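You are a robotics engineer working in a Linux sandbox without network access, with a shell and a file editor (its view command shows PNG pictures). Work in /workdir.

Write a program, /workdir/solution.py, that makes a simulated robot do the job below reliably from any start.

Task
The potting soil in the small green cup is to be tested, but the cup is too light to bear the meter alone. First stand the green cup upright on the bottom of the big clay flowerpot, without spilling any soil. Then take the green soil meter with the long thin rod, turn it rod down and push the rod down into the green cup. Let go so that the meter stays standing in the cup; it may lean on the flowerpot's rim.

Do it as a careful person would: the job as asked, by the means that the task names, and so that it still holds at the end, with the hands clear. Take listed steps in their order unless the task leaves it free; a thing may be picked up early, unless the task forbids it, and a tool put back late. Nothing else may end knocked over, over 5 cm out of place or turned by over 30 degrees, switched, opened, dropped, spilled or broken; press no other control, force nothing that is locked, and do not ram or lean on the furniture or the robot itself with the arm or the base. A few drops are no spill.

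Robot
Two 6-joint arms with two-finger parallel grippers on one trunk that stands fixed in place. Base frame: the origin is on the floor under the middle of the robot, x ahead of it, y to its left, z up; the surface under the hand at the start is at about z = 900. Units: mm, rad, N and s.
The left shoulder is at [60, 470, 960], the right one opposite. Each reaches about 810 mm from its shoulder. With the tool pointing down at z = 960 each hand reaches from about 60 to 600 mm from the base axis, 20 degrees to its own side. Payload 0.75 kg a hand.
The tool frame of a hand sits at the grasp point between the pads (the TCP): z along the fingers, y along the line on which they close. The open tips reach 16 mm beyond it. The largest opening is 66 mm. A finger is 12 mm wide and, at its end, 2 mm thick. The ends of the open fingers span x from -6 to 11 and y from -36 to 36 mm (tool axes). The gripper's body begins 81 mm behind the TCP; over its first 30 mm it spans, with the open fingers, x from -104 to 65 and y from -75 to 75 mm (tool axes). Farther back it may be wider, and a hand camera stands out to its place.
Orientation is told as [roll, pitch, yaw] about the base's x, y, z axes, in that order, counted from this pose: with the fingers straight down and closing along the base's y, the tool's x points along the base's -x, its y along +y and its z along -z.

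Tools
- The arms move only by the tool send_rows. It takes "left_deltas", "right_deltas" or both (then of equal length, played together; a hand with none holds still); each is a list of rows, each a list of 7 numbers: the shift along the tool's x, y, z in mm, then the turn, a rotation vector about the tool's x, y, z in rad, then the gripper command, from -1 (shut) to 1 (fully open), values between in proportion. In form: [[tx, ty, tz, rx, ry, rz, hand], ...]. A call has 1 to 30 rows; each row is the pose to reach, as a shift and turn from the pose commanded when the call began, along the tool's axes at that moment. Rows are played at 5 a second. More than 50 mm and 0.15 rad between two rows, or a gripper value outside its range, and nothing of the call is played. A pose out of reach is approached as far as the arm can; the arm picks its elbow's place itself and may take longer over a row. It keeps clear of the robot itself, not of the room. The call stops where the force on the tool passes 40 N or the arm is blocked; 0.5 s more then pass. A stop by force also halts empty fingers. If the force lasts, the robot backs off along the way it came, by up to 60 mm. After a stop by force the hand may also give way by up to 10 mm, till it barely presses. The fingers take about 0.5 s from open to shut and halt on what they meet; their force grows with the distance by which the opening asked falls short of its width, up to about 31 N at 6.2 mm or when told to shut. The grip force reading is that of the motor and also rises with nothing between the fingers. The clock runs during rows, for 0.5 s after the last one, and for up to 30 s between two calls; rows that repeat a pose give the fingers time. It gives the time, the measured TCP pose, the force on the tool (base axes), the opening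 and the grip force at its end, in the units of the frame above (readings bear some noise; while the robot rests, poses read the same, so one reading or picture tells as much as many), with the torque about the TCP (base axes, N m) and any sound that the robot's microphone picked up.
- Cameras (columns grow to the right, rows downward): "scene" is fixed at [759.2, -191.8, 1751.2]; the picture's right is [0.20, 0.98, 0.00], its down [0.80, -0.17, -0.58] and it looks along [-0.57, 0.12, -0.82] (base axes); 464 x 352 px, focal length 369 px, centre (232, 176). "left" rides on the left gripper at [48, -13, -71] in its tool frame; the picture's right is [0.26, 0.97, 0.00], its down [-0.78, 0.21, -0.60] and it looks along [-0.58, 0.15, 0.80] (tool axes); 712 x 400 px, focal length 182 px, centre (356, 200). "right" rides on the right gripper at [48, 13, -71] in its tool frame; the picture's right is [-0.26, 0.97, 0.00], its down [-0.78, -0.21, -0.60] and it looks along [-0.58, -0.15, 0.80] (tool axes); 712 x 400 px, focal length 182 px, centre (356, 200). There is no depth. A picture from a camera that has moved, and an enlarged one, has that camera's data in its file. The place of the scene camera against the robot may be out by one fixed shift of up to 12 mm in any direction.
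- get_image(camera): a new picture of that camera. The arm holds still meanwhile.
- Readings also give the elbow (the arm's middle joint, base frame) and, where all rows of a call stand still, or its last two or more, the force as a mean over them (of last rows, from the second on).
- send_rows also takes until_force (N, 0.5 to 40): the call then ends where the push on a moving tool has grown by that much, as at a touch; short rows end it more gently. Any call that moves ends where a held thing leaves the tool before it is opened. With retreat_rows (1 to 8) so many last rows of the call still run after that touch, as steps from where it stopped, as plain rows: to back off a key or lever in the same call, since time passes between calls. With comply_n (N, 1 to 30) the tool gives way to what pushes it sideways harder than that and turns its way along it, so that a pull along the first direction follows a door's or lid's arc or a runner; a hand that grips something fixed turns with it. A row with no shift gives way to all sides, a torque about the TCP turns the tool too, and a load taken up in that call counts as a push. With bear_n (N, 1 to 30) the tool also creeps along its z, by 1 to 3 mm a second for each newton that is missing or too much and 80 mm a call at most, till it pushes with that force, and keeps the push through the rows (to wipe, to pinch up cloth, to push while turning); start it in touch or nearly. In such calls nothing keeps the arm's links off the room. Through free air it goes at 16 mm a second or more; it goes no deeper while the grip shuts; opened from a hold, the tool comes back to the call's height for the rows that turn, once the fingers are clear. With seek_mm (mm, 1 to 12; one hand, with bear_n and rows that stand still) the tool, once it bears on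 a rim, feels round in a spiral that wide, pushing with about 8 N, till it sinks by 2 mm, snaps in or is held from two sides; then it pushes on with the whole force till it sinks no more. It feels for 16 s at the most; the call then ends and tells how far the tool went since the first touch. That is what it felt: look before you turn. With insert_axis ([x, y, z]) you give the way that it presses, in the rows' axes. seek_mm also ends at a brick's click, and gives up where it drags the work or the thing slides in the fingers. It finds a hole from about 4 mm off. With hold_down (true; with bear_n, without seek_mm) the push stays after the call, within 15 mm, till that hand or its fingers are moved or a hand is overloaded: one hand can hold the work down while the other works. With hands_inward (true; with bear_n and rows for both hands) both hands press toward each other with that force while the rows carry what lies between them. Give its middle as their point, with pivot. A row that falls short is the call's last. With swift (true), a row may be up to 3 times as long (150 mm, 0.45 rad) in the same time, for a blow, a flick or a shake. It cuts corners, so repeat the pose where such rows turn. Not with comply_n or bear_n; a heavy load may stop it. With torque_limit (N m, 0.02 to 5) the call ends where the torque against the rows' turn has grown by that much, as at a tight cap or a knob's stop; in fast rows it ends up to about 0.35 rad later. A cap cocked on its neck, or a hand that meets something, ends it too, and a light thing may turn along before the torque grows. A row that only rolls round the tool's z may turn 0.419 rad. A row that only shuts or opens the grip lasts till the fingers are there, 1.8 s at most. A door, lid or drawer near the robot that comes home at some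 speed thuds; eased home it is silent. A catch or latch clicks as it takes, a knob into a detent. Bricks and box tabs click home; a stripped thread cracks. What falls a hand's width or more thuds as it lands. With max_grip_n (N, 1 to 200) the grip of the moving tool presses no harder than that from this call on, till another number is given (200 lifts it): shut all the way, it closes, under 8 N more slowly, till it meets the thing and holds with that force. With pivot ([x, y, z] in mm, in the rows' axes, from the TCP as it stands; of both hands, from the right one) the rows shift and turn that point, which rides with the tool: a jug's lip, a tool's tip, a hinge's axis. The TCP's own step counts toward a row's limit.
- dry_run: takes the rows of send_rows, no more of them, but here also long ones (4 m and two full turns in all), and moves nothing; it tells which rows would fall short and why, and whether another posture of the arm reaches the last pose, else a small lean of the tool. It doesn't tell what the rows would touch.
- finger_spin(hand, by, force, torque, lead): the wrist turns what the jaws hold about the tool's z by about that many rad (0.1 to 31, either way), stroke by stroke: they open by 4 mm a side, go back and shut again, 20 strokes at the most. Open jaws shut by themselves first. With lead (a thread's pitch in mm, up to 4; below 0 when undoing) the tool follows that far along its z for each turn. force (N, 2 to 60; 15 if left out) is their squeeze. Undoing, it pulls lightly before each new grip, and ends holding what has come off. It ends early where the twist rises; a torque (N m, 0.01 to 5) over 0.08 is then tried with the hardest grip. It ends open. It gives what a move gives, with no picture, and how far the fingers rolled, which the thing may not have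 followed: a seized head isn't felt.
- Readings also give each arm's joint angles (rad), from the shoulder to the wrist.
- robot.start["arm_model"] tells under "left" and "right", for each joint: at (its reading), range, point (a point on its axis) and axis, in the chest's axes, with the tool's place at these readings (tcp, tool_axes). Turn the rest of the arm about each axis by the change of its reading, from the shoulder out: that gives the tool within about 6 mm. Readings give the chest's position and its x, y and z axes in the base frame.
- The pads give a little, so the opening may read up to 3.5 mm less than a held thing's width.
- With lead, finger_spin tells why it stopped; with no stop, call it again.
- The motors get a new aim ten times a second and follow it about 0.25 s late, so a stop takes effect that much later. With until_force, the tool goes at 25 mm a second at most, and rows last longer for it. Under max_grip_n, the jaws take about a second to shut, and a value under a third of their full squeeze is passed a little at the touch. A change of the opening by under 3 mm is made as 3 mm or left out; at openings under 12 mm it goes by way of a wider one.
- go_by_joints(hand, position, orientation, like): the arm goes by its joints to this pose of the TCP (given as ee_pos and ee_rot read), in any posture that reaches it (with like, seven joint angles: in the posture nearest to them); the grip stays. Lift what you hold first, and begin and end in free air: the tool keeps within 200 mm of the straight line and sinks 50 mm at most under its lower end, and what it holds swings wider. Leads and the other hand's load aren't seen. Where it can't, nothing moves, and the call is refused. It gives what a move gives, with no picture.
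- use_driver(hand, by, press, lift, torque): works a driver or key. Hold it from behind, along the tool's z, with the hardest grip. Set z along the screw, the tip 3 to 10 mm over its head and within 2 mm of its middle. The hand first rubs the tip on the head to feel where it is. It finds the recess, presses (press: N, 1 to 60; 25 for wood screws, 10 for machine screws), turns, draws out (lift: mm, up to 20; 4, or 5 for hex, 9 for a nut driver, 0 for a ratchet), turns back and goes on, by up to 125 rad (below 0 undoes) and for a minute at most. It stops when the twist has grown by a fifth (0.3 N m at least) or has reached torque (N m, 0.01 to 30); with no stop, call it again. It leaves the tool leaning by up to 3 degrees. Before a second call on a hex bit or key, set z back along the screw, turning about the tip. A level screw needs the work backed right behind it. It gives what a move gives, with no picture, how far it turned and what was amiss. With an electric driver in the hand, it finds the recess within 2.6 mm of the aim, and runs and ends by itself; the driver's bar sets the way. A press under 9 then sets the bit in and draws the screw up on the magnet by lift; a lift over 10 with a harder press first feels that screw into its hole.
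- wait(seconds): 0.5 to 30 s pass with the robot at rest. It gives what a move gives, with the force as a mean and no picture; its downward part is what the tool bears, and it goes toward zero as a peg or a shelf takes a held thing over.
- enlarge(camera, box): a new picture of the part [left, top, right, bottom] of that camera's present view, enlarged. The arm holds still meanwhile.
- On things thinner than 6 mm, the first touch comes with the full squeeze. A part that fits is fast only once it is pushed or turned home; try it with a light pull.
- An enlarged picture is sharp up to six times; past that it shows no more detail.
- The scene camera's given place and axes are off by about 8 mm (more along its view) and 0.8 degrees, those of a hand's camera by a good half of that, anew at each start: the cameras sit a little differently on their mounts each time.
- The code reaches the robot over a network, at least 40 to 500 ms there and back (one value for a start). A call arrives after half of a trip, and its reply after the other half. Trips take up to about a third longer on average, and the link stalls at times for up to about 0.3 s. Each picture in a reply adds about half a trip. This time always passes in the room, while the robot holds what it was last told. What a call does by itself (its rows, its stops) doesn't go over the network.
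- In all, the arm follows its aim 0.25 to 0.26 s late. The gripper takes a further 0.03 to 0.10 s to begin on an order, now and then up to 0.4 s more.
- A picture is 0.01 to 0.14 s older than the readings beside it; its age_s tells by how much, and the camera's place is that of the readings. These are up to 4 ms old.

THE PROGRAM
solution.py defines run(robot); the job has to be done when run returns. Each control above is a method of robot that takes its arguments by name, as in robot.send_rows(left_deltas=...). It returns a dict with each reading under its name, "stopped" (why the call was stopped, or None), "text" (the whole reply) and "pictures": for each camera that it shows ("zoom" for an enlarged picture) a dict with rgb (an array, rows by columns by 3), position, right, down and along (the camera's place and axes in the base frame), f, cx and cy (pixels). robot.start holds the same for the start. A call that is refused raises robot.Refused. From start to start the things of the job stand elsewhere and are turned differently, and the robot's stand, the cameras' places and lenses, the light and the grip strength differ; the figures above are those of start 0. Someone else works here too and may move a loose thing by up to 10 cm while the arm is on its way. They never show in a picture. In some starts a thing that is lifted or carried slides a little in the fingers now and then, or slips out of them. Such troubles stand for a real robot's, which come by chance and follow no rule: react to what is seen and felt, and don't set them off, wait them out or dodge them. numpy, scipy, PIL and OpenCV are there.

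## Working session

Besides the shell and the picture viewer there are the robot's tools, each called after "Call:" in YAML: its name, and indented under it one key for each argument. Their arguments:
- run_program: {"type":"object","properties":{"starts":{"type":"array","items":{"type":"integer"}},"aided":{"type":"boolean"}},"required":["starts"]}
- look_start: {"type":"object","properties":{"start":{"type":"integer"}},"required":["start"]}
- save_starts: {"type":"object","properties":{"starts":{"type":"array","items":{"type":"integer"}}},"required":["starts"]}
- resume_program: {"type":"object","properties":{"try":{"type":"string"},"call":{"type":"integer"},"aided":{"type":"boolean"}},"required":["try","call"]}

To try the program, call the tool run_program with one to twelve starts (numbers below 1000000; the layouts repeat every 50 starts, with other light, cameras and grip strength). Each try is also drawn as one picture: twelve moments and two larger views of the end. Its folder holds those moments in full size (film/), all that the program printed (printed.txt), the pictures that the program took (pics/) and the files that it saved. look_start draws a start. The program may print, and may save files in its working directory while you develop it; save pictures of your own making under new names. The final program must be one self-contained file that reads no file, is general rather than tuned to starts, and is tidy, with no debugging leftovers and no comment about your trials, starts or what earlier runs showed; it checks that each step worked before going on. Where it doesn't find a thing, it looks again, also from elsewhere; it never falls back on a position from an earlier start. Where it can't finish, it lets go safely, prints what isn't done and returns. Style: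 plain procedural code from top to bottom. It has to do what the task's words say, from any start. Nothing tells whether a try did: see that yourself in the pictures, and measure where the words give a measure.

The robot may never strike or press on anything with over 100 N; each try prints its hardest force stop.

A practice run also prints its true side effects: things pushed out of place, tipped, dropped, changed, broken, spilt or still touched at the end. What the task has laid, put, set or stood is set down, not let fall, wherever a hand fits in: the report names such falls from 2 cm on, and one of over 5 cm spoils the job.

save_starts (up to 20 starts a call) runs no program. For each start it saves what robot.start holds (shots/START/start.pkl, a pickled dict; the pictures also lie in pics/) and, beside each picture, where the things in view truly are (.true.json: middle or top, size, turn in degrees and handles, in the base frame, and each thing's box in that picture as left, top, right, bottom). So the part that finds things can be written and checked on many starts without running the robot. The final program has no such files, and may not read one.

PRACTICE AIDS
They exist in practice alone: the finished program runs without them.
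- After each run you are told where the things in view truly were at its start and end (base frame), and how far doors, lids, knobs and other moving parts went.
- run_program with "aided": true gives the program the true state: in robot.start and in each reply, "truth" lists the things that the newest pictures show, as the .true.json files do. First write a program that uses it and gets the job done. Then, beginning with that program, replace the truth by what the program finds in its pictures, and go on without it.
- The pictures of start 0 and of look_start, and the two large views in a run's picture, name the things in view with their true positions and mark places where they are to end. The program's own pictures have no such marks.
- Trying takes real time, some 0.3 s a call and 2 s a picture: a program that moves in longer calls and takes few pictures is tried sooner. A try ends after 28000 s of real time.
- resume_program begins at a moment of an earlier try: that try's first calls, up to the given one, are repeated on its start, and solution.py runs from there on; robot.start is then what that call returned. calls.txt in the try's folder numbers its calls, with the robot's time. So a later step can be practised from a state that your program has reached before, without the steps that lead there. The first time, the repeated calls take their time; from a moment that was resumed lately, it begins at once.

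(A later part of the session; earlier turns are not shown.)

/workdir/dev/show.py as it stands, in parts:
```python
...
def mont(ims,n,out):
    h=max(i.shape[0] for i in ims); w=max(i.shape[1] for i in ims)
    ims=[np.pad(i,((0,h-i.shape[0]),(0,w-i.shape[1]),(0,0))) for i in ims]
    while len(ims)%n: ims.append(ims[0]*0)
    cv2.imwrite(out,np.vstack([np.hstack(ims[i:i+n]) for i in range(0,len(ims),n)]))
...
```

Call:
run_program:
  starts: [4017,3023,2023,4006,3026,3021,2019,3020,4019,4023,2015,3007]

```text
start 4017: the program ran to its end; ended at 118 s after 80 calls; force stops 0; side effects: none; picture: runs/024_start4017/film.png
truly, at the start (base frame, mm): soil cup middle [290.0, 161.0, 943.0], turned 174.0 degrees; clay pot top [350.0, 10.0, 908.0], turned -90.0 degrees; soil moisture meter middle [316.0, -225.0, 911.0], turned -172.0 degrees; soil cup top [290.0, 161.0, 904.0], turned 174.0 degrees; clay plant pot middle [350.0, 10.0, 970.0], turned -90.0 degrees; orange half middle [570.0, -20.0, 918.0], turned -90.0 degrees; orange half middle [570.0, 65.0, 918.0], turned -90.0 degrees; orange half middle [570.0, 150.0, 918.0], turned -90.0 degrees; lemon half middle [660.0, 65.0, 914.0], turned -90.0 degrees; lemon half middle [660.0, 150.0, 914.0], turned -90.0 degrees
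truly, at the end (base frame, mm): soil cup middle [353.0, 2.0, 951.0], turned 153.0 degrees; clay pot top [350.0, 10.0, 908.0], turned -90.0 degrees; soil moisture meter middle [358.0, -35.0, 1016.0], turned 101.0 degrees; soil cup top [353.0, 2.0, 912.0], turned 153.0 degrees; coffee mill crank middle [640.0, -568.0, 1109.0], turned to -0.0 degrees (shut 0.0, open 360.0); coffee mill drawer middle [615.0, -510.0, 931.0], slid to 0.0 (shut 0.0, open 75.0); hand coffee mill middle [640.0, -510.0, 986.0], turned -90.0 degrees; vacuum storage jar middle [626.0, 590.0, 951.0], turned -90.0 degrees; washed lettuce heart middle [618.0, -689.0, 921.0], turned -90.0 degrees; nut cracker lever middle [694.0, -260.0, 1152.0], turned to 0.1 degrees (shut 0.0, open 90.0)
truly, parts that move: coffee mill drawer slides from 0 (shut) to 75 (open) mm: 0 at the start, 0 to 0 on the way, 0 at the end; nut cracker lever turns from 0 (shut) to 90 (open) degrees: 0.1 at the start, 0.1 to 0.1 on the way, 0.1 at the end; nut cracker ram slides from 0 (shut) to 47 (open) mm: 0.1 at the start, 0.1 to 0.1 on the way, 0.1 at the end; vacuum pump knob slides from 0 (shut) to 30 (open) mm: -0 at the start, -0 to -0 on the way, -0 at the end; vacuum jar lid turns from 0 (shut) to 100 (open) degrees: 0 at the start, 0 to 0 on the way, 0 at the end; citrus press ram slides from 0 (shut) to 90 (open) mm: 0 at the start, 0 to 0 on the way, 0 at the end; vacuum release key slides from 0 (shut) to 3 (open) mm: -0 at the start, -0 to -0 on the way, -0 at the end; coffee mill crank turns from 0 (shut) to 360 (open) degrees: -0 at the start, -0 to -0 on the way, -0 at the end
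Done: the cup stands in the flowerpot, and the meter stands in the cup

start 3023: the program ran to its end; ended at 211 s after 119 calls; force stops 0; side effects: none; picture: runs/024_start3023/film.png
truly, at the start (base frame, mm): soil cup middle [336.0, 355.0, 943.0], turned 159.0 degrees; soil moisture meter middle [426.0, -117.0, 911.0], turned -144.0 degrees; soil cup top [336.0, 355.0, 904.0], turned 159.0 degrees; orange half middle [620.0, 250.0, 918.0], turned -90.0 degrees; clay plant pot middle [398.0, 127.0, 970.0], turned -179.0 degrees; vacuum release key middle [655.0, 650.0, 1017.0], slid to -0.0 (shut 0.0, open 3.0); citrus press ram middle [750.0, 430.0, 1191.0], slid to 0.0 (shut 0.0, open 90.0); vacuum jar lid middle [666.0, 691.0, 1011.0], turned to 0.0 degrees (shut 0.0, open 100.0); orange half middle [620.0, 165.0, 918.0], turned -90.0 degrees; lever citrus press middle [740.0, 430.0, 1077.0], turned -90.0 degrees; baking unit top drawer middle [476.0, 480.0, 708.0], slid to 0.0 (shut 0.0, open 405.0); coffee mill crank middle [690.0, -468.0, 1109.0], turned to -0.0 degrees (shut 0.0, open 360.0); lemon half middle [710.0, 250.0, 914.0], turned -90.0 degrees; vacuum storage jar middle [676.0, 690.0, 951.0], turned -90.0 degrees; sponge middle [550.0, -700.0, 916.0]; coffee mill drawer middle [665.0, -410.0, 931.0], slid to 0.0 (shut 0.0, open 75.0)
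truly, at the end (base frame, mm): soil cup middle [400.0, 120.0, 951.0], turned 177.0 degrees; clay pot top [399.0, 127.0, 908.0], turned -179.0 degrees; soil moisture meter middle [405.0, 86.0, 1013.0], turned 99.0 degrees; soil cup top [400.0, 120.0, 912.0], turned 177.0 degrees; coffee mill crank middle [690.0, -468.0, 1109.0], turned to -0.0 degrees (shut 0.0, open 360.0); clay plant pot middle [399.0, 127.0, 970.0], turned -179.0 degrees; sponge middle [550.0, -700.0, 916.0]; vacuum release key middle [655.0, 650.0, 1017.0], slid to -0.0 (shut 0.0, open 3.0); vacuum pump knob middle [670.0, 690.0, 1077.0], slid to -0.0 (shut 0.0, open 30.0); coffee mill drawer middle [665.0, -410.0, 931.0], slid to 0.0 (shut 0.0, open 75.0); vacuum jar lid middle [666.0, 691.0, 1011.0], turned to 0.0 degrees (shut 0.0, open 100.0)
truly, parts that move: vacuum release key slides from 0 (shut) to 3 (open) mm: -0 at the start, -0 to -0 on the way, -0 at the end; citrus press ram slides from 0 (shut) to 90 (open) mm: 0 at the start, 0 to 0 on the way, 0 at the end; vacuum jar lid turns from 0 (shut) to 100 (open) degrees: 0 at the start, 0 to 0 on the way, 0 at the end; baking unit top drawer slides from 0 (shut) to 405 (open) mm: 0 at the start, 0 to 0 on the way, 0 at the end; coffee mill crank turns from 0 (shut) to 360 (open) degrees: -0 at the start, -0 to -0 on the way, -0 at the end; coffee mill drawer slides from 0 (shut) to 75 (open) mm: 0 at the start, 0 to 0 on the way, 0 at the end; vacuum pump knob slides from 0 (shut) to 30 (open) mm: -0 at the start, -0 to -0 on the way, -0 at the end; citrus press lever turns from 0 (shut) to 95 (open) degrees: 0 at the start, 0 to 0 on the way, 0 at the end
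Done: the cup stands in the flowerpot, and the meter stands in the cup

start 2023: the program ran to its end; ended at 145 s after 98 calls; force stops 0; side effects: none; picture: runs/024_start2023/film.png
truly, at the start (base frame, mm): soil cup middle [336.0, 355.0, 943.0], turned 159.0 degrees; soil moisture meter middle [426.0, -117.0, 911.0], turned -144.0 degrees; soil cup top [336.0, 355.0, 904.0], turned 159.0 degrees; clay plant pot middle [398.0, 127.0, 970.0], turned -179.0 degrees; coffee mill crank middle [690.0, -468.0, 1109.0], turned to -0.0 degrees (shut 0.0, open 360.0); orange half middle [620.0, 250.0, 918.0], turned -90.0 degrees; sponge middle [550.0, -700.0, 916.0]; orange half middle [620.0, 165.0, 918.0], turned -90.0 degrees; coffee mill drawer middle [665.0, -410.0, 931.0], slid to 0.0 (shut 0.0, open 75.0); hand coffee mill middle [690.0, -410.0, 986.0], turned -90.0 degrees; citrus press ram middle [750.0, 430.0, 1191.0], slid to 0.0 (shut 0.0, open 90.0)
truly, at the end (base frame, mm): soil cup middle [401.0, 121.0, 951.0], turned 179.0 degrees; clay pot top [400.0, 129.0, 908.0], turned -176.0 degrees; soil moisture meter middle [407.0, 84.0, 1017.0], turned 100.0 degrees; soil cup top [401.0, 121.0, 912.0], turned 179.0 degrees; coffee mill crank middle [690.0, -468.0, 1109.0], turned to -0.0 degrees (shut 0.0, open 360.0); clay plant pot middle [400.0, 129.0, 970.0], turned -176.0 degrees; sponge middle [550.0, -700.0, 916.0]; vacuum release key middle [655.0, 650.0, 1017.0], slid to -0.0 (shut 0.0, open 3.0); vacuum pump knob middle [670.0, 690.0, 1077.0], slid to -0.0 (shut 0.0, open 30.0); coffee mill drawer middle [665.0, -410.0, 931.0], slid to 0.0 (shut 0.0, open 75.0); vacuum jar lid middle [666.0, 691.0, 1011.0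], turned to 0.0 degrees (shut 0.0, open 100.0)
truly, parts that move: coffee mill crank turns from 0 (shut) to 360 (open) degrees: -0 at the start, -0 to -0 on the way, -0 at the end; coffee mill drawer slides from 0 (shut) to 75 (open) mm: 0 at the start, 0 to 0 on the way, 0 at the end; citrus press ram slides from 0 (shut) to 90 (open) mm: 0 at the start, 0 to 0 on the way, 0 at the end; baking unit top drawer slides from 0 (shut) to 405 (open) mm: 0 at the start, 0 to 0 on the way, 0 at the end; vacuum jar lid turns from 0 (shut) to 100 (open) degrees: 0 at the start, 0 to 0 on the way, 0 at the end; vacuum pump knob slides from 0 (shut) to 30 (open) mm: -0 at the start, -0 to -0 on the way, -0 at the end; vacuum release key slides from 0 (shut) to 3 (open) mm: -0 at the start, -0 to -0 on the way, -0 at the end; nut cracker ram slides from 0 (shut) to 47 (open) mm: 0.1 at the start, 0.1 to 0.1 on the way, 0.1 at the end
Done: the cup stands in the flowerpot, and the meter stands in the cup

start 4006: the program ran to its end; ended at 104 s after 75 calls; force stops 0; side effects: none; picture: runs/024_start4006/film.png
truly, at the start (base frame, mm): soil cup middle [283.0, 172.0, 943.0], turned -46.0 degrees; soil moisture meter middle [333.0, -227.0, 911.0], turned 140.0 degrees; soil cup top [283.0, 172.0, 904.0], turned -46.0 degrees; clay plant pot middle [405.0, -5.0, 970.0], turned -79.0 degrees; orange half middle [570.0, 150.0, 918.0], turned -90.0 degrees; orange half middle [570.0, 65.0, 918.0], turned -90.0 degrees; orange half middle [570.0, -20.0, 918.0], turned -90.0 degrees; lemon half middle [660.0, 150.0, 914.0], turned -90.0 degrees; lemon half middle [660.0, 65.0, 914.0], turned -90.0 degrees
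truly, at the end (base frame, mm): soil cup middle [411.0, -11.0, 951.0], turned 12.0 degrees; clay pot top [405.0, -5.0, 908.0], turned -79.0 degrees; soil moisture meter middle [414.0, -50.0, 1016.0], turned 87.0 degrees; soil cup top [411.0, -11.0, 912.0], turned 12.0 degrees; coffee mill crank middle [640.0, -568.0, 1109.0], turned to -0.0 degrees (shut 0.0, open 360.0); vacuum jar lid middle [616.0, 591.0, 1011.0], turned to 0.0 degrees (shut 0.0, open 100.0); coffee mill drawer middle [615.0, -510.0, 931.0], slid to 0.0 (shut 0.0, open 75.0); hand coffee mill middle [640.0, -510.0, 986.0], turned -90.0 degrees; vacuum storage jar middle [626.0, 590.0, 951.0], turned -90.0 degrees; washed lettuce heart middle [618.0, -689.0, 921.0], turned -90.0 degrees
truly, parts that move: coffee mill crank turns from 0 (shut) to 360 (open) degrees: -0 at the start, -0 to -0 on the way, -0 at the end; nut cracker lever turns from 0 (shut) to 90 (open) degrees: 0.1 at the start, 0.1 to 0.1 on the way, 0.1 at the end; coffee mill drawer slides from 0 (shut) to 75 (open) mm: 0 at the start, 0 to 0 on the way, 0 at the end; nut cracker ram slides from 0 (shut) to 47 (open) mm: 0.1 at the start, 0.1 to 0.1 on the way, 0.1 at the end; vacuum jar lid turns from 0 (shut) to 100 (open) degrees: 0 at the start, 0 to 0 on the way, 0 at the end; citrus press ram slides from 0 (shut) to 90 (open) mm: 0 at the start, 0 to 0 on the way, 0 at the end; vacuum pump knob slides from 0 (shut) to 30 (open) mm: -0 at the start, -0 to -0 on the way, -0 at the end
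Done: the cup stands in the flowerpot, and the meter stands in the cup

start 3026: the program ran to its end; ended at 123 s after 89 calls; force stops 0; side effects: none; picture: runs/024_start3026/film.png
truly, at the start (base frame, mm): soil cup middle [392.0, 398.0, 943.0], turned -173.0 degrees; soil moisture meter middle [377.0, -141.0, 911.0], turned -175.0 degrees; soil cup top [392.0, 398.0, 904.0], turned -173.0 degrees; clay plant pot middle [400.0, 110.0, 970.0], turned -90.0 degrees; coffee mill crank middle [690.0, -468.0, 1109.0], turned to -0.0 degrees (shut 0.0, open 360.0); orange half middle [620.0, 250.0, 918.0], turned -90.0 degrees; sponge middle [550.0, -700.0, 916.0]; citrus press ram middle [750.0, 430.0, 1191.0], slid to 0.0 (shut 0.0, open 90.0); vacuum release key middle [655.0, 650.0, 1017.0], slid to -0.0 (shut 0.0, open 3.0); coffee mill drawer middle [665.0, -410.0, 931.0], slid to 0.0 (shut 0.0, open 75.0); orange half middle [620.0, 165.0, 918.0], turned -90.0 degrees; hand coffee mill middle [690.0, -410.0, 986.0], turned -90.0 degrees; vacuum pump knob middle [670.0, 690.0, 1077.0], slid to -0.0 (shut 0.0, open 30.0); washed lettuce heart middle [668.0, -589.0, 921.0], turned -90.0 degrees
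truly, at the end (base frame, mm): soil cup middle [399.0, 102.0, 951.0], turned 175.0 degrees; clay pot top [400.0, 110.0, 908.0], turned -90.0 degrees; soil moisture meter middle [397.0, 66.0, 1015.0], turned 98.0 degrees; soil cup top [399.0, 102.0, 912.0], turned 175.0 degrees; coffee mill crank middle [690.0, -468.0, 1109.0], turned to -0.0 degrees (shut 0.0, open 360.0); sponge middle [550.0, -700.0, 916.0]; clay plant pot middle [400.0, 110.0, 970.0], turned -90.0 degrees; vacuum release key middle [655.0, 650.0, 1017.0], slid to -0.0 (shut 0.0, open 3.0); coffee mill drawer middle [665.0, -410.0, 931.0], slid to 0.0 (shut 0.0, open 75.0); vacuum pump knob middle [670.0, 690.0, 1077.0], slid to -0.0 (shut 0.0, open 30.0); hand coffee mill middle [690.0, -410.0, 986.0], turned -90.0 degrees; washed lettuce heart middle [668.0, -589.0, 921.0], turned -90.0 degrees
truly, parts that move: coffee mill crank turns from 0 (shut) to 360 (open) degrees: -0 at the start, -0 to -0 on the way, -0 at the end; citrus press ram slides from 0 (shut) to 90 (open) mm: 0 at the start, 0 to 0 on the way, 0 at the end; vacuum release key slides from 0 (shut) to 3 (open) mm: -0 at the start, -0 to -0 on the way, -0 at the end; coffee mill drawer slides from 0 (shut) to 75 (open) mm: 0 at the start, 0 to 0 on the way, 0 at the end; vacuum pump knob slides from 0 (shut) to 30 (open) mm: -0 at the start, -0 to -0 on the way, -0 at the end; vacuum jar lid turns from 0 (shut) to 100 (open) degrees: 0 at the start, 0 to 0 on the way, 0 at the end; nut cracker ram slides from 0 (shut) to 47 (open) mm: 0.1 at the start, 0.1 to 0.1 on the way, 0.1 at the end
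Done: the cup stands in the flowerpot, and the meter stands in the cup

start 3021: the program ran to its end; ended at 98 s after 71 calls; force stops 0; side effects: none; picture: runs/024_start3021/film.png
truly, at the start (base frame, mm): soil cup middle [321.0, 366.0, 943.0], turned 176.0 degrees; soil moisture meter middle [324.0, -108.0, 911.0], turned -85.0 degrees; soil cup top [321.0, 366.0, 904.0], turned 176.0 degrees; clay plant pot middle [333.0, 126.0, 970.0], turned 179.0 degrees; coffee mill crank middle [640.0, -468.0, 1109.0], turned to -0.0 degrees (shut 0.0, open 360.0); orange half middle [570.0, 250.0, 918.0], turned -90.0 degrees; sponge middle [500.0, -700.0, 916.0]; orange half middle [570.0, 165.0, 918.0], turned -90.0 degrees; coffee mill drawer middle [615.0, -410.0, 931.0], slid to 0.0 (shut 0.0, open 75.0); hand coffee mill middle [640.0, -410.0, 986.0], turned -90.0 degrees; washed lettuce heart middle [618.0, -589.0, 921.0], turned -90.0 degrees; citrus press ram middle [700.0, 430.0, 1191.0], slid to 0.0 (shut 0.0, open 90.0); orange half middle [570.0, 80.0, 918.0], turned -90.0 degrees; lemon half middle [660.0, 250.0, 914.0], turned -90.0 degrees
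truly, at the end (base frame, mm): soil cup middle [334.0, 118.0, 951.0], turned -86.0 degrees; clay pot top [333.0, 126.0, 908.0], turned 179.0 degrees; soil moisture meter middle [339.0, 80.0, 1016.0], turned 100.0 degrees; soil cup top [334.0, 118.0, 912.0], turned -86.0 degrees; coffee mill crank middle [640.0, -468.0, 1109.0], turned to -0.0 degrees (shut 0.0, open 360.0); vacuum release key middle [605.0, 650.0, 1017.0], slid to -0.0 (shut 0.0, open 3.0); sponge middle [500.0, -700.0, 916.0]; clay plant pot middle [333.0, 126.0, 970.0], turned 179.0 degrees; coffee mill drawer middle [615.0, -410.0, 931.0], slid to 0.0 (shut 0.0, open 75.0); vacuum pump knob middle [620.0, 690.0, 1077.0], slid to -0.0 (shut 0.0, open 30.0); hand coffee mill middle [640.0, -410.0, 986.0], turned -90.0 degrees; washed lettuce heart middle [618.0, -589.0, 921.0], turned -90.0 degrees; vacuum jar lid middle [616.0, 691.0, 1011.0], turned to 0.0 degrees (shut 0.0, open 100.0); orange half middle [570.0, 250.0, 918.0], turned -90.0 degrees; washed lettuce heart middle [615.0, -694.0, 917.0], turned -87.0 degrees
truly, parts that move: coffee mill crank turns from 0 (shut) to 360 (open) degrees: -0 at the start, -0 to -0 on the way, -0 at the end; coffee mill drawer slides from 0 (shut) to 75 (open) mm: 0 at the start, 0 to 0 on the way, 0 at the end; citrus press ram slides from 0 (shut) to 90 (open) mm: 0 at the start, 0 to 0 on the way, 0 at the end; vacuum release key slides from 0 (shut) to 3 (open) mm: -0 at the start, -0 to -0 on the way, -0 at the end; vacuum pump knob slides from 0 (shut) to 30 (open) mm: -0 at the start, -0 to -0 on the way, -0 at the end; vacuum jar lid turns from 0 (shut) to 100 (open) degrees: 0 at the start, 0 to 0 on the way, 0 at the end; nut cracker ram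 slides from 0 (shut) to 47 (open) mm: 0.1 at the start, 0.1 to 0.1 on the way, 0.1 at the end; nut cracker lever turns from 0 (shut) to 90 (open) degrees: 0.1 at the start, 0.1 to 0.1 on the way, 0.1 at the end
Done: the cup stands in the flowerpot, and the meter stands in the cup

start 2019: the program ran to its end; ended at 176 s after 126 calls; force stops 0; side effects: none; picture: runs/024_start2019/film.png
truly, at the start (base frame, mm): soil cup middle [318.0, 343.0, 943.0], turned -127.0 degrees; clay pot top [336.0, 161.0, 908.0], turned -42.0 degrees; soil moisture meter middle [341.0, -92.0, 911.0], turned -114.0 degrees; soil cup top [318.0, 343.0, 904.0], turned -127.0 degrees; clay plant pot middle [336.0, 161.0, 970.0], turned -42.0 degrees; coffee mill crank middle [640.0, -468.0, 1109.0], turned to -0.0 degrees (shut 0.0, open 360.0); orange half middle [570.0, 250.0, 918.0], turned -90.0 degrees; sponge middle [500.0, -700.0, 916.0]; orange half middle [570.0, 165.0, 918.0], turned -90.0 degrees; coffee mill drawer middle [615.0, -410.0, 931.0], slid to 0.0 (shut 0.0, open 75.0); hand coffee mill middle [640.0, -410.0, 986.0], turned -90.0 degrees; washed lettuce heart middle [618.0, -589.0, 921.0], turned -90.0 degrees; orange half middle [570.0, 80.0, 918.0], turned -90.0 degrees; citrus press ram middle [700.0, 430.0, 1191.0], slid to 0.0 (shut 0.0, open 90.0); lemon half middle [660.0, 250.0, 914.0], turned -90.0 degrees; washed lettuce heart middle [615.0, -694.0, 917.0], turned -87.0 degrees
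truly, at the end (base frame, mm): soil cup middle [336.0, 153.0, 951.0], turned -81.0 degrees; clay pot top [336.0, 161.0, 908.0], turned -42.0 degrees; soil moisture meter middle [333.0, 126.0, 1008.0], turned 100.0 degrees; soil cup top [336.0, 153.0, 912.0], turned -81.0 degrees; coffee mill crank middle [640.0, -468.0, 1109.0], turned to -0.0 degrees (shut 0.0, open 360.0); clay plant pot middle [336.0, 161.0, 970.0], turned -42.0 degrees; sponge middle [500.0, -700.0, 916.0]; vacuum release key middle [605.0, 650.0, 1017.0], slid to -0.0 (shut 0.0, open 3.0); coffee mill drawer middle [615.0, -410.0, 931.0], slid to 0.0 (shut 0.0, open 75.0); washed lettuce heart middle [618.0, -589.0, 921.0], turned -90.0 degrees; hand coffee mill middle [640.0, -410.0, 986.0], turned -90.0 degrees; vacuum pump knob middle [620.0, 690.0, 1077.0], slid to -0.0 (shut 0.0, open 30.0); vacuum jar lid middle [616.0, 691.0, 1011.0], turned to 0.0 degrees (shut 0.0, open 100.0); orange half middle [570.0, 250.0, 918.0], turned -90.0 degrees; washed lettuce heart middle [615.0, -694.0, 917.0], turned -87.0 degrees
truly, parts that move: coffee mill crank turns from 0 (shut) to 360 (open) degrees: -0 at the start, -0 to -0 on the way, -0 at the end; coffee mill drawer slides from 0 (shut) to 75 (open) mm: 0 at the start, 0 to 0 on the way, 0 at the end; citrus press ram slides from 0 (shut) to 90 (open) mm: 0 at the start, 0 to 0 on the way, 0 at the end; vacuum release key slides from 0 (shut) to 3 (open) mm: -0 at the start, -0 to -0 on the way, -0 at the end; vacuum pump knob slides from 0 (shut) to 30 (open) mm: -0 at the start, -0 to -0 on the way, -0 at the end; vacuum jar lid turns from 0 (shut) to 100 (open) degrees: 0 at the start, 0 to 0 on the way, 0 at the end
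Done: the cup stands in the flowerpot, and the meter stands in the cup

start 3020: the program ran to its end; ended at 140 s after 99 calls; force stops 0; side effects: none; picture: runs/024_start3020/film.png
truly, at the start (base frame, mm): soil cup middle [311.0, 206.0, 943.0], turned -106.0 degrees; soil moisture meter middle [374.0, -217.0, 911.0], turned 10.0 degrees; soil cup top [311.0, 206.0, 904.0], turned -106.0 degrees; clay plant pot middle [336.0, 34.0, 970.0], turned -3.0 degrees; orange half middle [620.0, 150.0, 918.0], turned -90.0 degrees; orange half middle [620.0, 65.0, 918.0], turned -90.0 degrees; orange half middle [620.0, -20.0, 918.0], turned -90.0 degrees; lemon half middle [710.0, 150.0, 914.0], turned -90.0 degrees; lemon half middle [710.0, 65.0, 914.0], turned -90.0 degrees
truly, at the end (base frame, mm): soil cup middle [338.0, 27.0, 951.0], turned -166.0 degrees; clay pot top [336.0, 34.0, 908.0], turned -3.0 degrees; soil moisture meter middle [344.0, -6.0, 1013.0], turned 98.0 degrees; soil cup top [338.0, 27.0, 912.0], turned -166.0 degrees; coffee mill crank middle [690.0, -568.0, 1109.0], turned to -0.0 degrees (shut 0.0, open 360.0); coffee mill drawer middle [665.0, -510.0, 931.0], slid to 0.0 (shut 0.0, open 75.0); hand coffee mill middle [690.0, -510.0, 986.0], turned -90.0 degrees
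truly, parts that move: coffee mill drawer slides from 0 (shut) to 75 (open) mm: 0 at the start, 0 to 0 on the way, 0 at the end; baking unit top drawer slides from 0 (shut) to 405 (open) mm: 0 at the start, 0 to 0 on the way, 0 at the end; coffee mill crank turns from 0 (shut) to 360 (open) degrees: -0 at the start, -0 to -0 on the way, -0 at the end; nut cracker ram slides from 0 (shut) to 47 (open) mm: 0.1 at the start, 0.1 to 0.1 on the way, 0.1 at the end; nut cracker lever turns from 0 (shut) to 90 (open) degrees: 0.1 at the start, 0.1 to 0.1 on the way, 0.1 at the end; vacuum pump knob slides from 0 (shut) to 30 (open) mm: -0 at the start, -0 to -0 on the way, -0 at the end; vacuum jar lid turns from 0 (shut) to 100 (open) degrees: 0 at the start, 0 to 0 on the way, 0 at the end; vacuum release key slides from 0 (shut) to 3 (open) mm: -0 at the start, -0 to -0 on the way, -0 at the end
Done: the cup stands in the flowerpot, and the meter stands in the cup

start 4019: the program ran to its end; ended at 112 s after 68 calls; force stops 0; side effects: none; picture: runs/024_start4019/film.png
truly, at the start (base frame, mm): soil cup middle [318.0, 343.0, 943.0], turned -127.0 degrees; soil moisture meter middle [341.0, -92.0, 911.0], turned -114.0 degrees; soil cup top [318.0, 343.0, 904.0], turned -127.0 degrees; clay plant pot middle [336.0, 161.0, 970.0], turned -42.0 degrees; orange half middle [570.0, 250.0, 918.0], turned -90.0 degrees; coffee mill crank middle [640.0, -468.0, 1109.0], turned to -0.0 degrees (shut 0.0, open 360.0); lever citrus press middle [690.0, 430.0, 1077.0], turned -90.0 degrees; vacuum jar lid middle [616.0, 691.0, 1011.0], turned to 0.0 degrees (shut 0.0, open 100.0); orange half middle [570.0, 165.0, 918.0], turned -90.0 degrees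; lemon half middle [660.0, 250.0, 914.0], turned -90.0 degrees; vacuum storage jar middle [626.0, 690.0, 951.0], turned -90.0 degrees; sponge middle [500.0, -700.0, 916.0]; coffee mill drawer middle [615.0, -410.0, 931.0], slid to 0.0 (shut 0.0, open 75.0); hand coffee mill middle [640.0, -410.0, 986.0], turned -90.0 degrees; washed lettuce heart middle [618.0, -589.0, 921.0], turned -90.0 degrees; lemon half middle [660.0, 165.0, 914.0], turned -90.0 degrees
truly, at the end (base frame, mm): soil cup middle [336.0, 154.0, 951.0], turned -72.0 degrees; clay pot top [336.0, 161.0, 908.0], turned -42.0 degrees; soil moisture meter middle [332.0, 116.0, 1015.0], turned 98.0 degrees; soil cup top [336.0, 154.0, 912.0], turned -72.0 degrees; coffee mill crank middle [640.0, -468.0, 1109.0], turned to -0.0 degrees (shut 0.0, open 360.0); clay plant pot middle [336.0, 161.0, 970.0], turned -42.0 degrees; sponge middle [500.0, -700.0, 916.0]; vacuum release key middle [605.0, 650.0, 1017.0], slid to -0.0 (shut 0.0, open 3.0); coffee mill drawer middle [615.0, -410.0, 931.0], slid to 0.0 (shut 0.0, open 75.0); washed lettuce heart middle [618.0, -589.0, 921.0], turned -90.0 degrees; hand coffee mill middle [640.0, -410.0, 986.0], turned -90.0 degrees; vacuum pump knob middle [620.0, 690.0, 1077.0], slid to -0.0 (shut 0.0, open 30.0); orange half middle [570.0, 250.0, 918.0], turned -90.0 degrees; vacuum jar lid middle [616.0, 691.0, 1011.0], turned to 0.0 degrees (shut 0.0, open 100.0); washed lettuce heart middle [615.0, -694.0, 917.0], turned -87.0 degrees
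truly, parts that move: coffee mill crank turns from 0 (shut) to 360 (open) degrees: -0 at the start, -0 to -0 on the way, -0 at the end; vacuum jar lid turns from 0 (shut) to 100 (open) degrees: 0 at the start, 0 to 0 on the way, 0 at the end; coffee mill drawer slides from 0 (shut) to 75 (open) mm: 0 at the start, 0 to 0 on the way, 0 at the end; citrus press ram slides from 0 (shut) to 90 (open) mm: 0 at the start, 0 to 0 on the way, 0 at the end; vacuum release key slides from 0 (shut) to 3 (open) mm: -0 at the start, -0 to -0 on the way, -0 at the end; vacuum pump knob slides from 0 (shut) to 30 (open) mm: -0 at the start, -0 to -0 on the way, -0 at the end; nut cracker ram slides from 0 (shut) to 47 (open) mm: 0.1 at the start, 0.1 to 0.1 on the way, 0.1 at the end; nut cracker lever turns from 0 (shut) to 90 (open) degrees: 0.1 at the start, 0.1 to 0.1 on the way, 0.1 at the end
Done: the cup stands in the flowerpot, and the meter stands in the cup

start 4023: the program ran to its end; ended at 138 s after 99 calls; force stops 0; side effects: none; picture: runs/024_start4023/film.png
truly, at the start (base frame, mm): soil cup middle [336.0, 355.0, 943.0], turned 159.0 degrees; soil moisture meter middle [426.0, -117.0, 911.0], turned -144.0 degrees; soil cup top [336.0, 355.0, 904.0], turned 159.0 degrees; clay plant pot middle [398.0, 127.0, 970.0], turned -179.0 degrees; orange half middle [620.0, 250.0, 918.0], turned -90.0 degrees; coffee mill crank middle [690.0, -468.0, 1109.0], turned to -0.0 degrees (shut 0.0, open 360.0); orange half middle [620.0, 165.0, 918.0], turned -90.0 degrees; sponge middle [550.0, -700.0, 916.0]; lemon half middle [710.0, 250.0, 914.0], turned -90.0 degrees; coffee mill drawer middle [665.0, -410.0, 931.0], slid to 0.0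 (shut 0.0, open 75.0); orange half middle [620.0, 80.0, 918.0], turned -90.0 degrees; hand coffee mill middle [690.0, -410.0, 986.0], turned -90.0 degrees; baking unit top drawer middle [476.0, 480.0, 708.0], slid to 0.0 (shut 0.0, open 405.0)
truly, at the end (base frame, mm): soil cup middle [399.0, 120.0, 951.0], turned -179.0 degrees; clay pot top [399.0, 128.0, 908.0], turned -178.0 degrees; soil moisture meter middle [403.0, 94.0, 1008.0], turned 97.0 degrees; soil cup top [399.0, 120.0, 912.0], turned -179.0 degrees; coffee mill crank middle [690.0, -468.0, 1109.0], turned to -0.0 degrees (shut 0.0, open 360.0); clay plant pot middle [399.0, 128.0, 970.0], turned -178.0 degrees; sponge middle [550.0, -700.0, 916.0]; vacuum release key middle [655.0, 650.0, 1017.0], slid to -0.0 (shut 0.0, open 3.0); vacuum pump knob middle [670.0, 690.0, 1077.0], slid to -0.0 (shut 0.0, open 30.0); coffee mill drawer middle [665.0, -410.0, 931.0], slid to 0.0 (shut 0.0, open 75.0); vacuum jar lid middle [666.0, 691.0, 1011.0], turned to 0.0 degrees (shut 0.0, open 100.0); hand coffee mill middle [690.0, -410.0, 986.0], turned -90.0 degrees
truly, parts that move: coffee mill crank turns from 0 (shut) to 360 (open) degrees: -0 at the start, -0 to -0 on the way, -0 at the end; coffee mill drawer slides from 0 (shut) to 75 (open) mm: 0 at the start, 0 to 0 on the way, 0 at the end; baking unit top drawer slides from 0 (shut) to 405 (open) mm: 0 at the start, 0 to 0 on the way, 0 at the end; vacuum jar lid turns from 0 (shut) to 100 (open) degrees: 0 at the start, 0 to 0 on the way, 0 at the end; vacuum release key slides from 0 (shut) to 3 (open) mm: -0 at the start, -0 to -0 on the way, -0 at the end; vacuum pump knob slides from 0 (shut) to 30 (open) mm: -0 at the start, -0 to -0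 on the way, -0 at the end; nut cracker ram slides from 0 (shut) to 47 (open) mm: 0.1 at the start, 0.1 to 0.1 on the way, 0.1 at the end; nut cracker lever turns from 0 (shut) to 90 (open) degrees: 0.1 at the start, 0.1 to 0.1 on the way, 0.1 at the end
Done: the cup stands in the flowerpot, and the meter stands in the cup

start 2015: the program ran to its end; ended at 150 s after 97 calls; force stops 0; side effects: none; picture: runs/024_start2015/film.png
truly, at the start (base frame, mm): soil cup middle [317.0, 216.0, 943.0], turned 107.0 degrees; soil moisture meter middle [412.0, -271.0, 911.0], turned -105.0 degrees; soil cup top [317.0, 216.0, 904.0], turned 107.0 degrees; clay plant pot middle [460.0, -30.0, 970.0], turned -25.0 degrees; orange half middle [620.0, 150.0, 918.0], turned -90.0 degrees; orange half middle [620.0, 65.0, 918.0], turned -90.0 degrees; orange half middle [620.0, -20.0, 918.0], turned -90.0 degrees
truly, at the end (base frame, mm): soil cup middle [470.0, -20.0, 951.0], turned 101.0 degrees; clay pot top [465.0, -26.0, 908.0], turned -24.0 degrees; soil moisture meter middle [468.0, -54.0, 1004.0], turned 92.0 degrees; soil cup top [470.0, -20.0, 912.0], turned 101.0 degrees; coffee mill crank middle [690.0, -568.0, 1109.0], turned to -0.0 degrees (shut 0.0, open 360.0); vacuum jar lid middle [666.0, 591.0, 1011.0], turned to 0.0 degrees (shut 0.0, open 100.0); coffee mill drawer middle [665.0, -510.0, 931.0], slid to 0.0 (shut 0.0, open 75.0); hand coffee mill middle [690.0, -510.0, 986.0], turned -90.0 degrees
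truly, parts that move: vacuum jar lid turns from 0 (shut) to 100 (open) degrees: 0 at the start, 0 to 0 on the way, 0 at the end; coffee mill drawer slides from 0 (shut) to 75 (open) mm: 0 at the start, 0 to 0 on the way, 0 at the end; baking unit top drawer slides from 0 (shut) to 405 (open) mm: 0 at the start, 0 to 0 on the way, 0 at the end; vacuum release key slides from 0 (shut) to 3 (open) mm: -0 at the start, -0 to -0 on the way, -0 at the end; coffee mill crank turns from 0 (shut) to 360 (open) degrees: -0 at the start, -0 to -0 on the way, -0 at the end; nut cracker lever turns from 0 (shut) to 90 (open) degrees: 0.1 at the start, 0.1 to 0.1 on the way, 0.1 at the end; nut cracker ram slides from 0 (shut) to 47 (open) mm: 0.1 at the start, 0.1 to 0.1 on the way, 0.1 at the end; vacuum pump knob slides from 0 (shut) to 30 (open) mm: -0 at the start, -0 to -0 on the way, -0 at the end
Done: the cup stands in the flowerpot, and the meter stands in the cup

start 3007: the program ran to its end; ended at 162 s after 117 calls; force stops 0; side effects: none; picture: runs/024_start3007/film.png
truly, at the start (base frame, mm): soil cup middle [289.0, 226.0, 943.0], turned -162.0 degrees; soil moisture meter middle [450.0, -287.0, 911.0], turned -84.0 degrees; soil cup top [289.0, 226.0, 904.0], turned -162.0 degrees; clay plant pot middle [412.0, -18.0, 970.0], turned -177.0 degrees; orange half middle [570.0, 150.0, 918.0], turned -90.0 degrees; orange half middle [570.0, 65.0, 918.0], turned -90.0 degrees; orange half middle [570.0, -20.0, 918.0], turned -90.0 degrees; lemon half middle [660.0, 150.0, 914.0], turned -90.0 degrees; lemon half middle [660.0, 65.0, 914.0], turned -90.0 degrees; lever citrus press middle [690.0, 330.0, 1077.0], turned -90.0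 degrees; vacuum release key middle [605.0, 550.0, 1017.0], slid to -0.0 (shut 0.0, open 3.0); vacuum pump knob middle [620.0, 590.0, 1077.0], slid to -0.0 (shut 0.0, open 30.0); vacuum jar lid middle [616.0, 591.0, 1011.0], turned to 0.0 degrees (shut 0.0, open 100.0)
truly, at the end (base frame, mm): soil cup middle [418.0, -23.0, 951.0], turned -63.0 degrees; clay pot top [413.0, -17.0, 908.0], turned -175.0 degrees; soil moisture meter middle [421.0, -62.0, 1017.0], turned 91.0 degrees; soil cup top [418.0, -23.0, 912.0], turned -63.0 degrees; vacuum jar lid middle [616.0, 591.0, 1011.0], turned to 0.0 degrees (shut 0.0, open 100.0); coffee mill crank middle [640.0, -568.0, 1109.0], turned to -0.0 degrees (shut 0.0, open 360.0); coffee mill drawer middle [615.0, -510.0, 931.0], slid to 0.0 (shut 0.0, open 75.0); hand coffee mill middle [640.0, -510.0, 986.0], turned -90.0 degrees; vacuum storage jar middle [626.0, 590.0, 951.0], turned -90.0 degrees
truly, parts that move: vacuum release key slides from 0 (shut) to 3 (open) mm: -0 at the start, -0 to -0 on the way, -0 at the end; vacuum pump knob slides from 0 (shut) to 30 (open) mm: -0 at the start, -0 to -0 on the way, -0 at the end; vacuum jar lid turns from 0 (shut) to 100 (open) degrees: 0 at the start, 0 to 0 on the way, 0 at the end; coffee mill drawer slides from 0 (shut) to 75 (open) mm: 0 at the start, 0 to 0 on the way, 0 at the end; nut cracker lever turns from 0 (shut) to 90 (open) degrees: 0.1 at the start, 0.1 to 0.1 on the way, 0.1 at the end; citrus press ram slides from 0 (shut) to 90 (open) mm: 0 at the start, 0 to 0 on the way, 0 at the end; nut cracker ram slides from 0 (shut) to 47 (open) mm: 0.1 at the start, 0.1 to 0.1 on the way, 0.1 at the end; coffee mill crank turns from 0 (shut) to 360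 (open) degrees: -0 at the start, -0 to -0 on the way, -0 at the end
Done: the cup stands in the flowerpot, and the meter stands in the cup
```

```bash
cd /workdir && python3 dev/ends.py 024; cat dev/ends.py; ls runs/024_start3023 runs/024_start3023/film; awk 'length>120' solution.py | wc -l; grep -n "dbg\|dprint\|truth\|open(" solution.py
```

```text
import sys,glob,cv2,numpy as np
sys.path.insert(0,'dev'); from show import mont
ims=[]
for r in sys.argv[1:]:
  for d in sorted(glob.glob(f'runs/{r}_*' if '_' not in r else f'runs/{r}')):
    im=cv2.imread(d+'/film.png')[600:,56:583]; im=cv2.resize(im,None,fx=.7,fy=.7,interpolation=cv2.INTER_AREA); cv2.putText(im,d[5:],(5,18),0,.6,(0,0,255),2); ims.append(im)
mont(ims,min(4,len(ims)),'dev/m.png')
runs/024_start3023:
calls.txt
film
film.png
pics
printed.txt
solution.py

runs/024_start3023/film:
00_0s.png
01_17s.png
02_33s.png
03_52s.png
04_66s.png
05_89s.png
06_96s.png
07_116s.png
08_141s.png
09_169s.png
10_188s.png
11_211s.png
0
```

View /workdir/dev/m.png

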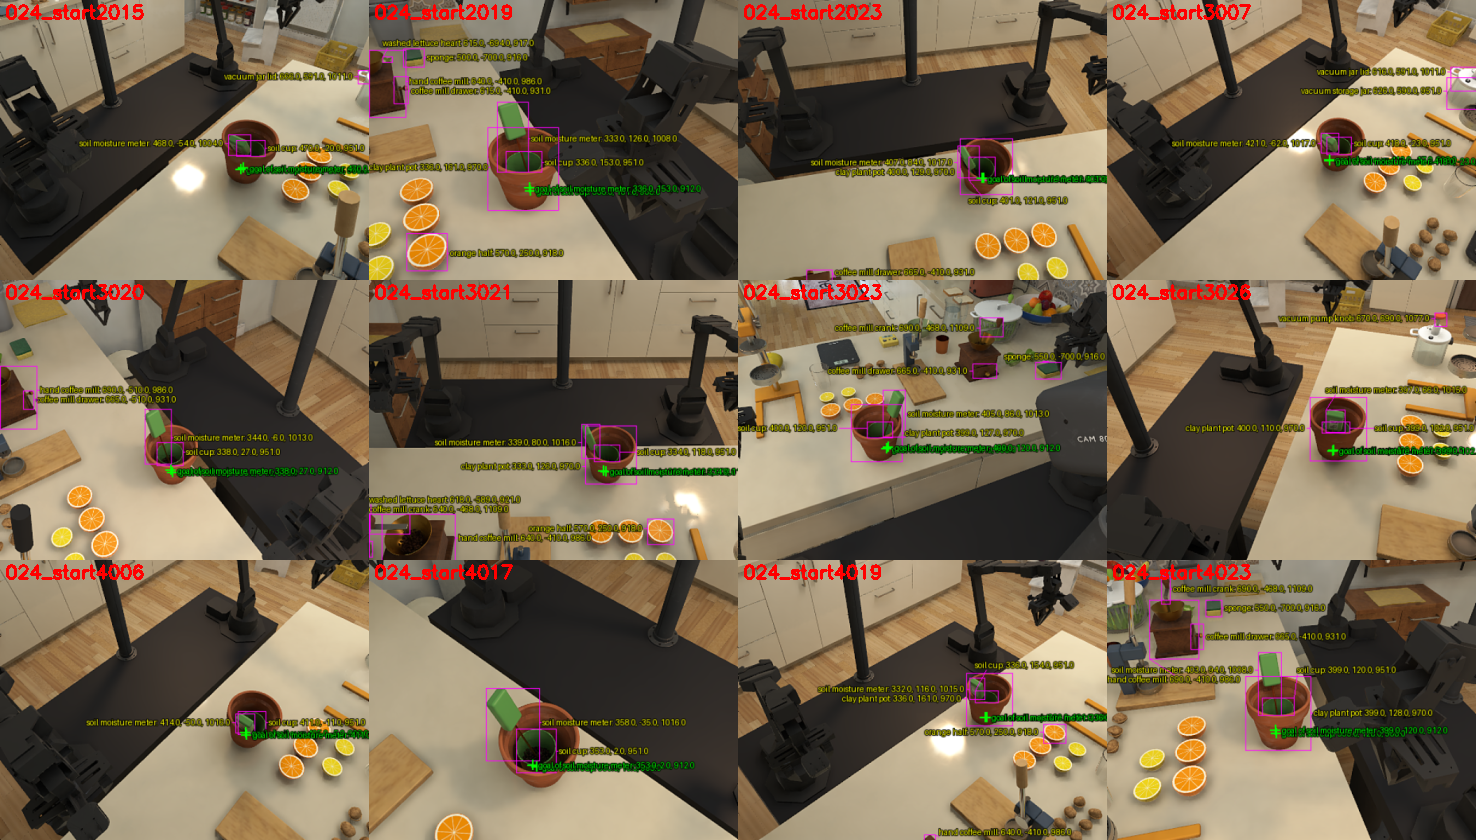

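```bash
cd /workdir && tail -22 runs/024_start2019/calls.txt | cut -c1-200; ls runs/024_start2019/pics | tail -16; cat dev/dbg.py; cat dev/show.py
```

```text
105 140.1 s get_image
106 140.8 s enlarge
107 143.7 s send_rows
108 143.9 s get_image
109 144.6 s enlarge
110 147.7 s send_rows
111 147.9 s get_image
112 148.5 s enlarge
113 152.4 s send_rows
114 152.7 s get_image
115 153.4 s enlarge
116 155.8 s send_rows
117 156.7 s send_rows
118 157.0 s get_image
119 157.6 s enlarge
120 159.5 s send_rows
121 162.8 s send_rows
122 165.6 s wait
123 165.8 s enlarge
124 166.2 s get_image
125 169.5 s send_rows
126 175.9 s send_rows
134_right.json
134_right.png
135_zoom.json
135_zoom.png
137_right.json
137_right.png
138_zoom.json
138_zoom.png
142_right.json
142_right.png
143_zoom.json
143_zoom.png
148_zoom.json
148_zoom.png
149_right.json
149_right.png


# ======== development hooks
import pickle
np.set_printoptions(precision=1,suppress=True,linewidth=200)
LOG=[]
import builtins
_F=open('dbg.txt','w')
def dprint(*a): builtins.print(*a,file=_F,flush=True)
def print(*a): builtins.print(*a); dprint('PRINT',*a)
NM={'pot':'clay plant pot','cup':'soil cup','meter':'soil moisture meter'}
TR={}
class Spy:
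    def __init__(s,r): s.r=r; s.start=r.start; s.Refused=r.Refused; s.n=0; s.t=0; s.eat(r.start)
    def eat(s,rep):
        for t in rep.get('truth') or []:
            if 'centre' in t: TR[t['name']]=t
        s.t=rep.get('time',s.t)
    def __getattr__(s,k):
        def f(**kw):
            rep=getattr(s.r,k)(**kw); s.n+=1; s.eat(rep)
            if rep.get('stopped'): dprint(f'   [{s.n}] STOPPED',rep['stopped'])
            for key in rep:
                if 'sound' in key or 'heard' in key or 'short' in key: dprint(f'   [{s.n}]',key,rep[key])
            return rep
        return f
def snapshot(w): return {k:(dict(v) if isinstance(v,dict) else set(v) if isinstance(v,set) else v) for k,v in w.items() if k!='robot'}
_mv=make_view
def make_view(w,camera,picture):
    v=_mv(w,camera,picture); v['n']=w['robot'].n
    LOG.append(dict(n=w['robot'].n,camera=camera,pic={k:picture[k] for k in('f','cx','cy')},jpg=cv2.imencode('.png',picture['rgb'])[1],before=snapshot(w),truth=dict(TR)))
    return v
def say(w,name):
    p=thing_pose(w,name); t=TR.get(NM[name]); c=carry(p,{'pot':[0,0,70],'cup':[0,0,42.5],'meter':[70,0,0]}[name])
    tilt=angle_between(p[:3,2],UP) if name!='meter' else angle_between(p[:3,0],-UP)
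    o=f'{name} {c} tilt {tilt:.1f}'
    if t and 'truth' in w['robot'].start: o+=f" true {t['centre']} t{t.get('tilt')}"
    if name=='meter': o+=f" tip {carry(p,[180,0,0])}"
    if w['holder'].get(name): o+=f" inhand {w['poses'][name][:3,3]} ax {np.degrees(w['poses'][name][:3,0 if name=='meter' else 2])} depth {grip_depth(name,w['poses'][name]):.1f}"
    return o
def hook(fn):
    def f(w,view,name,*a,**k):
        ok=fn(w,view,name,*a,**k); c=view['camera']
        e='' if c=='scene' else f" err {w['poses'][c][:3,3]} {np.degrees(rotation_vector(w['poses'][c][:3,:3]))}"
        if w['robot'].__class__ is Spy and name in w['seen']:
            dprint(f"   [{view.get('n')}] {c} {fn.__name__} {'ok ' if ok else 'NO '}"+(say(w,name)+e if ok else name))
        if LOG: LOG[-1]['after']=snapshot(w)
        return ok
    return f
HUSH=[0]
def st(w,h,tag): dprint(f"[{w['robot'].n}]",tag,hand_pose(w,h)[:3,3],'F',np.array(w['readings'][h+'_contact_force']),'w',w['readings'][h+'_grip_width'],'q',joints_of(w,h,w['read'][h])[0].round().astype(int))
track=hook(track); in_fingers=hook(in_fingers)
_play=play
def play(w,hand,*a,**k):
    r=_play(w,hand,*a,**k); st(w,hand,'  at '+hand[0]); return r
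_sf=set_fingers
def set_fingers(w,hand,o):
    r=_sf(w,hand,o); st(w,hand,f'  fingers {o}'); return r
def traced(fn):
    def f(w,*a,**k):
        lab=fn.__name__+' '+' '.join(x for x in a if isinstance(x,str))
        r=fn(w,*a,**k)
        dprint(f"[{w['robot'].n} t{w['robot'].t:.0f}] == {lab} ->",r if isinstance(r,(bool,np.bool_,str,float,type(None))) else f'margin {r[1]:.1f}' if isinstance(r,tuple) else 'yes')
        return r
    return f
for _n in 'find pick fetch set_down lay_aside lift lower stand_cup stand_meter travel rise entry_plan settle relay cup_in_pot meter_in_cup press_down lean_on_rim rod_in_sight'.split():
    if _n in globals(): globals()[_n]=traced(globals()[_n])
_run=run
def run(robot):
    try: _run(Spy(robot))
    finally: pickle.dump(LOG,open('log.pkl','wb'))
import pickle,sys,cv2,numpy as np
def mont(ims,n,out):
    h=max(i.shape[0] for i in ims); w=max(i.shape[1] for i in ims)
    ims=[np.pad(i,((0,h-i.shape[0]),(0,w-i.shape[1]),(0,0))) for i in ims]
    while len(ims)%n: ims.append(ims[0]*0)
    cv2.imwrite(out,np.vstack([np.hstack(ims[i:i+n]) for i in range(0,len(ims),n)]))
if __name__=='__main__':
    L=pickle.load(open(sys.argv[1]+'/log.pkl','rb'))
    print([(i,l['tag']) for i,l in enumerate(L)])
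    ims=[]
    for i in sys.argv[4:]:
        im=L[int(i)]['pic']['rgb'][:,:,::-1]
        im=(255*(im/255.)**float(sys.argv[3])).astype(np.uint8).copy()
        cv2.putText(im,i+' '+L[int(i)]['tag'],(5,20),0,0.6,(0,255,255),2); ims.append(im)
    mont(ims,int(sys.argv[2]),'dev/m.png')
```

```bash
cd /workdir && cat > dev/last.py <<'E'
import sys,glob,cv2,numpy as np
sys.path.insert(0,'dev'); from show import mont
ims=[]
for r in sys.argv[1:]:
    z=sorted(glob.glob(f'runs/{r}/pics/*_zoom.png'))[-3:]
    h=sorted(glob.glob(f'runs/{r}/pics/*_right.png'))[-2:]
    for f in z:
        im=cv2.imread(f); im=cv2.resize(im,(370,281)); cv2.putText(im,r[9:]+' '+f.split('/')[-1],(5,18),0,.5,(0,0,255),2); ims.append(im)
    for f in h[-1:]:
        im=cv2.imread(f)[:,90:620]; im=cv2.resize(im,(370,281)); cv2.putText(im,f.split('/')[-1],(5,18),0,.5,(0,0,255),2); ims.append(im)
mont(ims,4,'dev/m.png')
E
python3 dev/last.py 024_start2019 024_start4023 024_start2015 024_start4019
```

```text
(no output)
```

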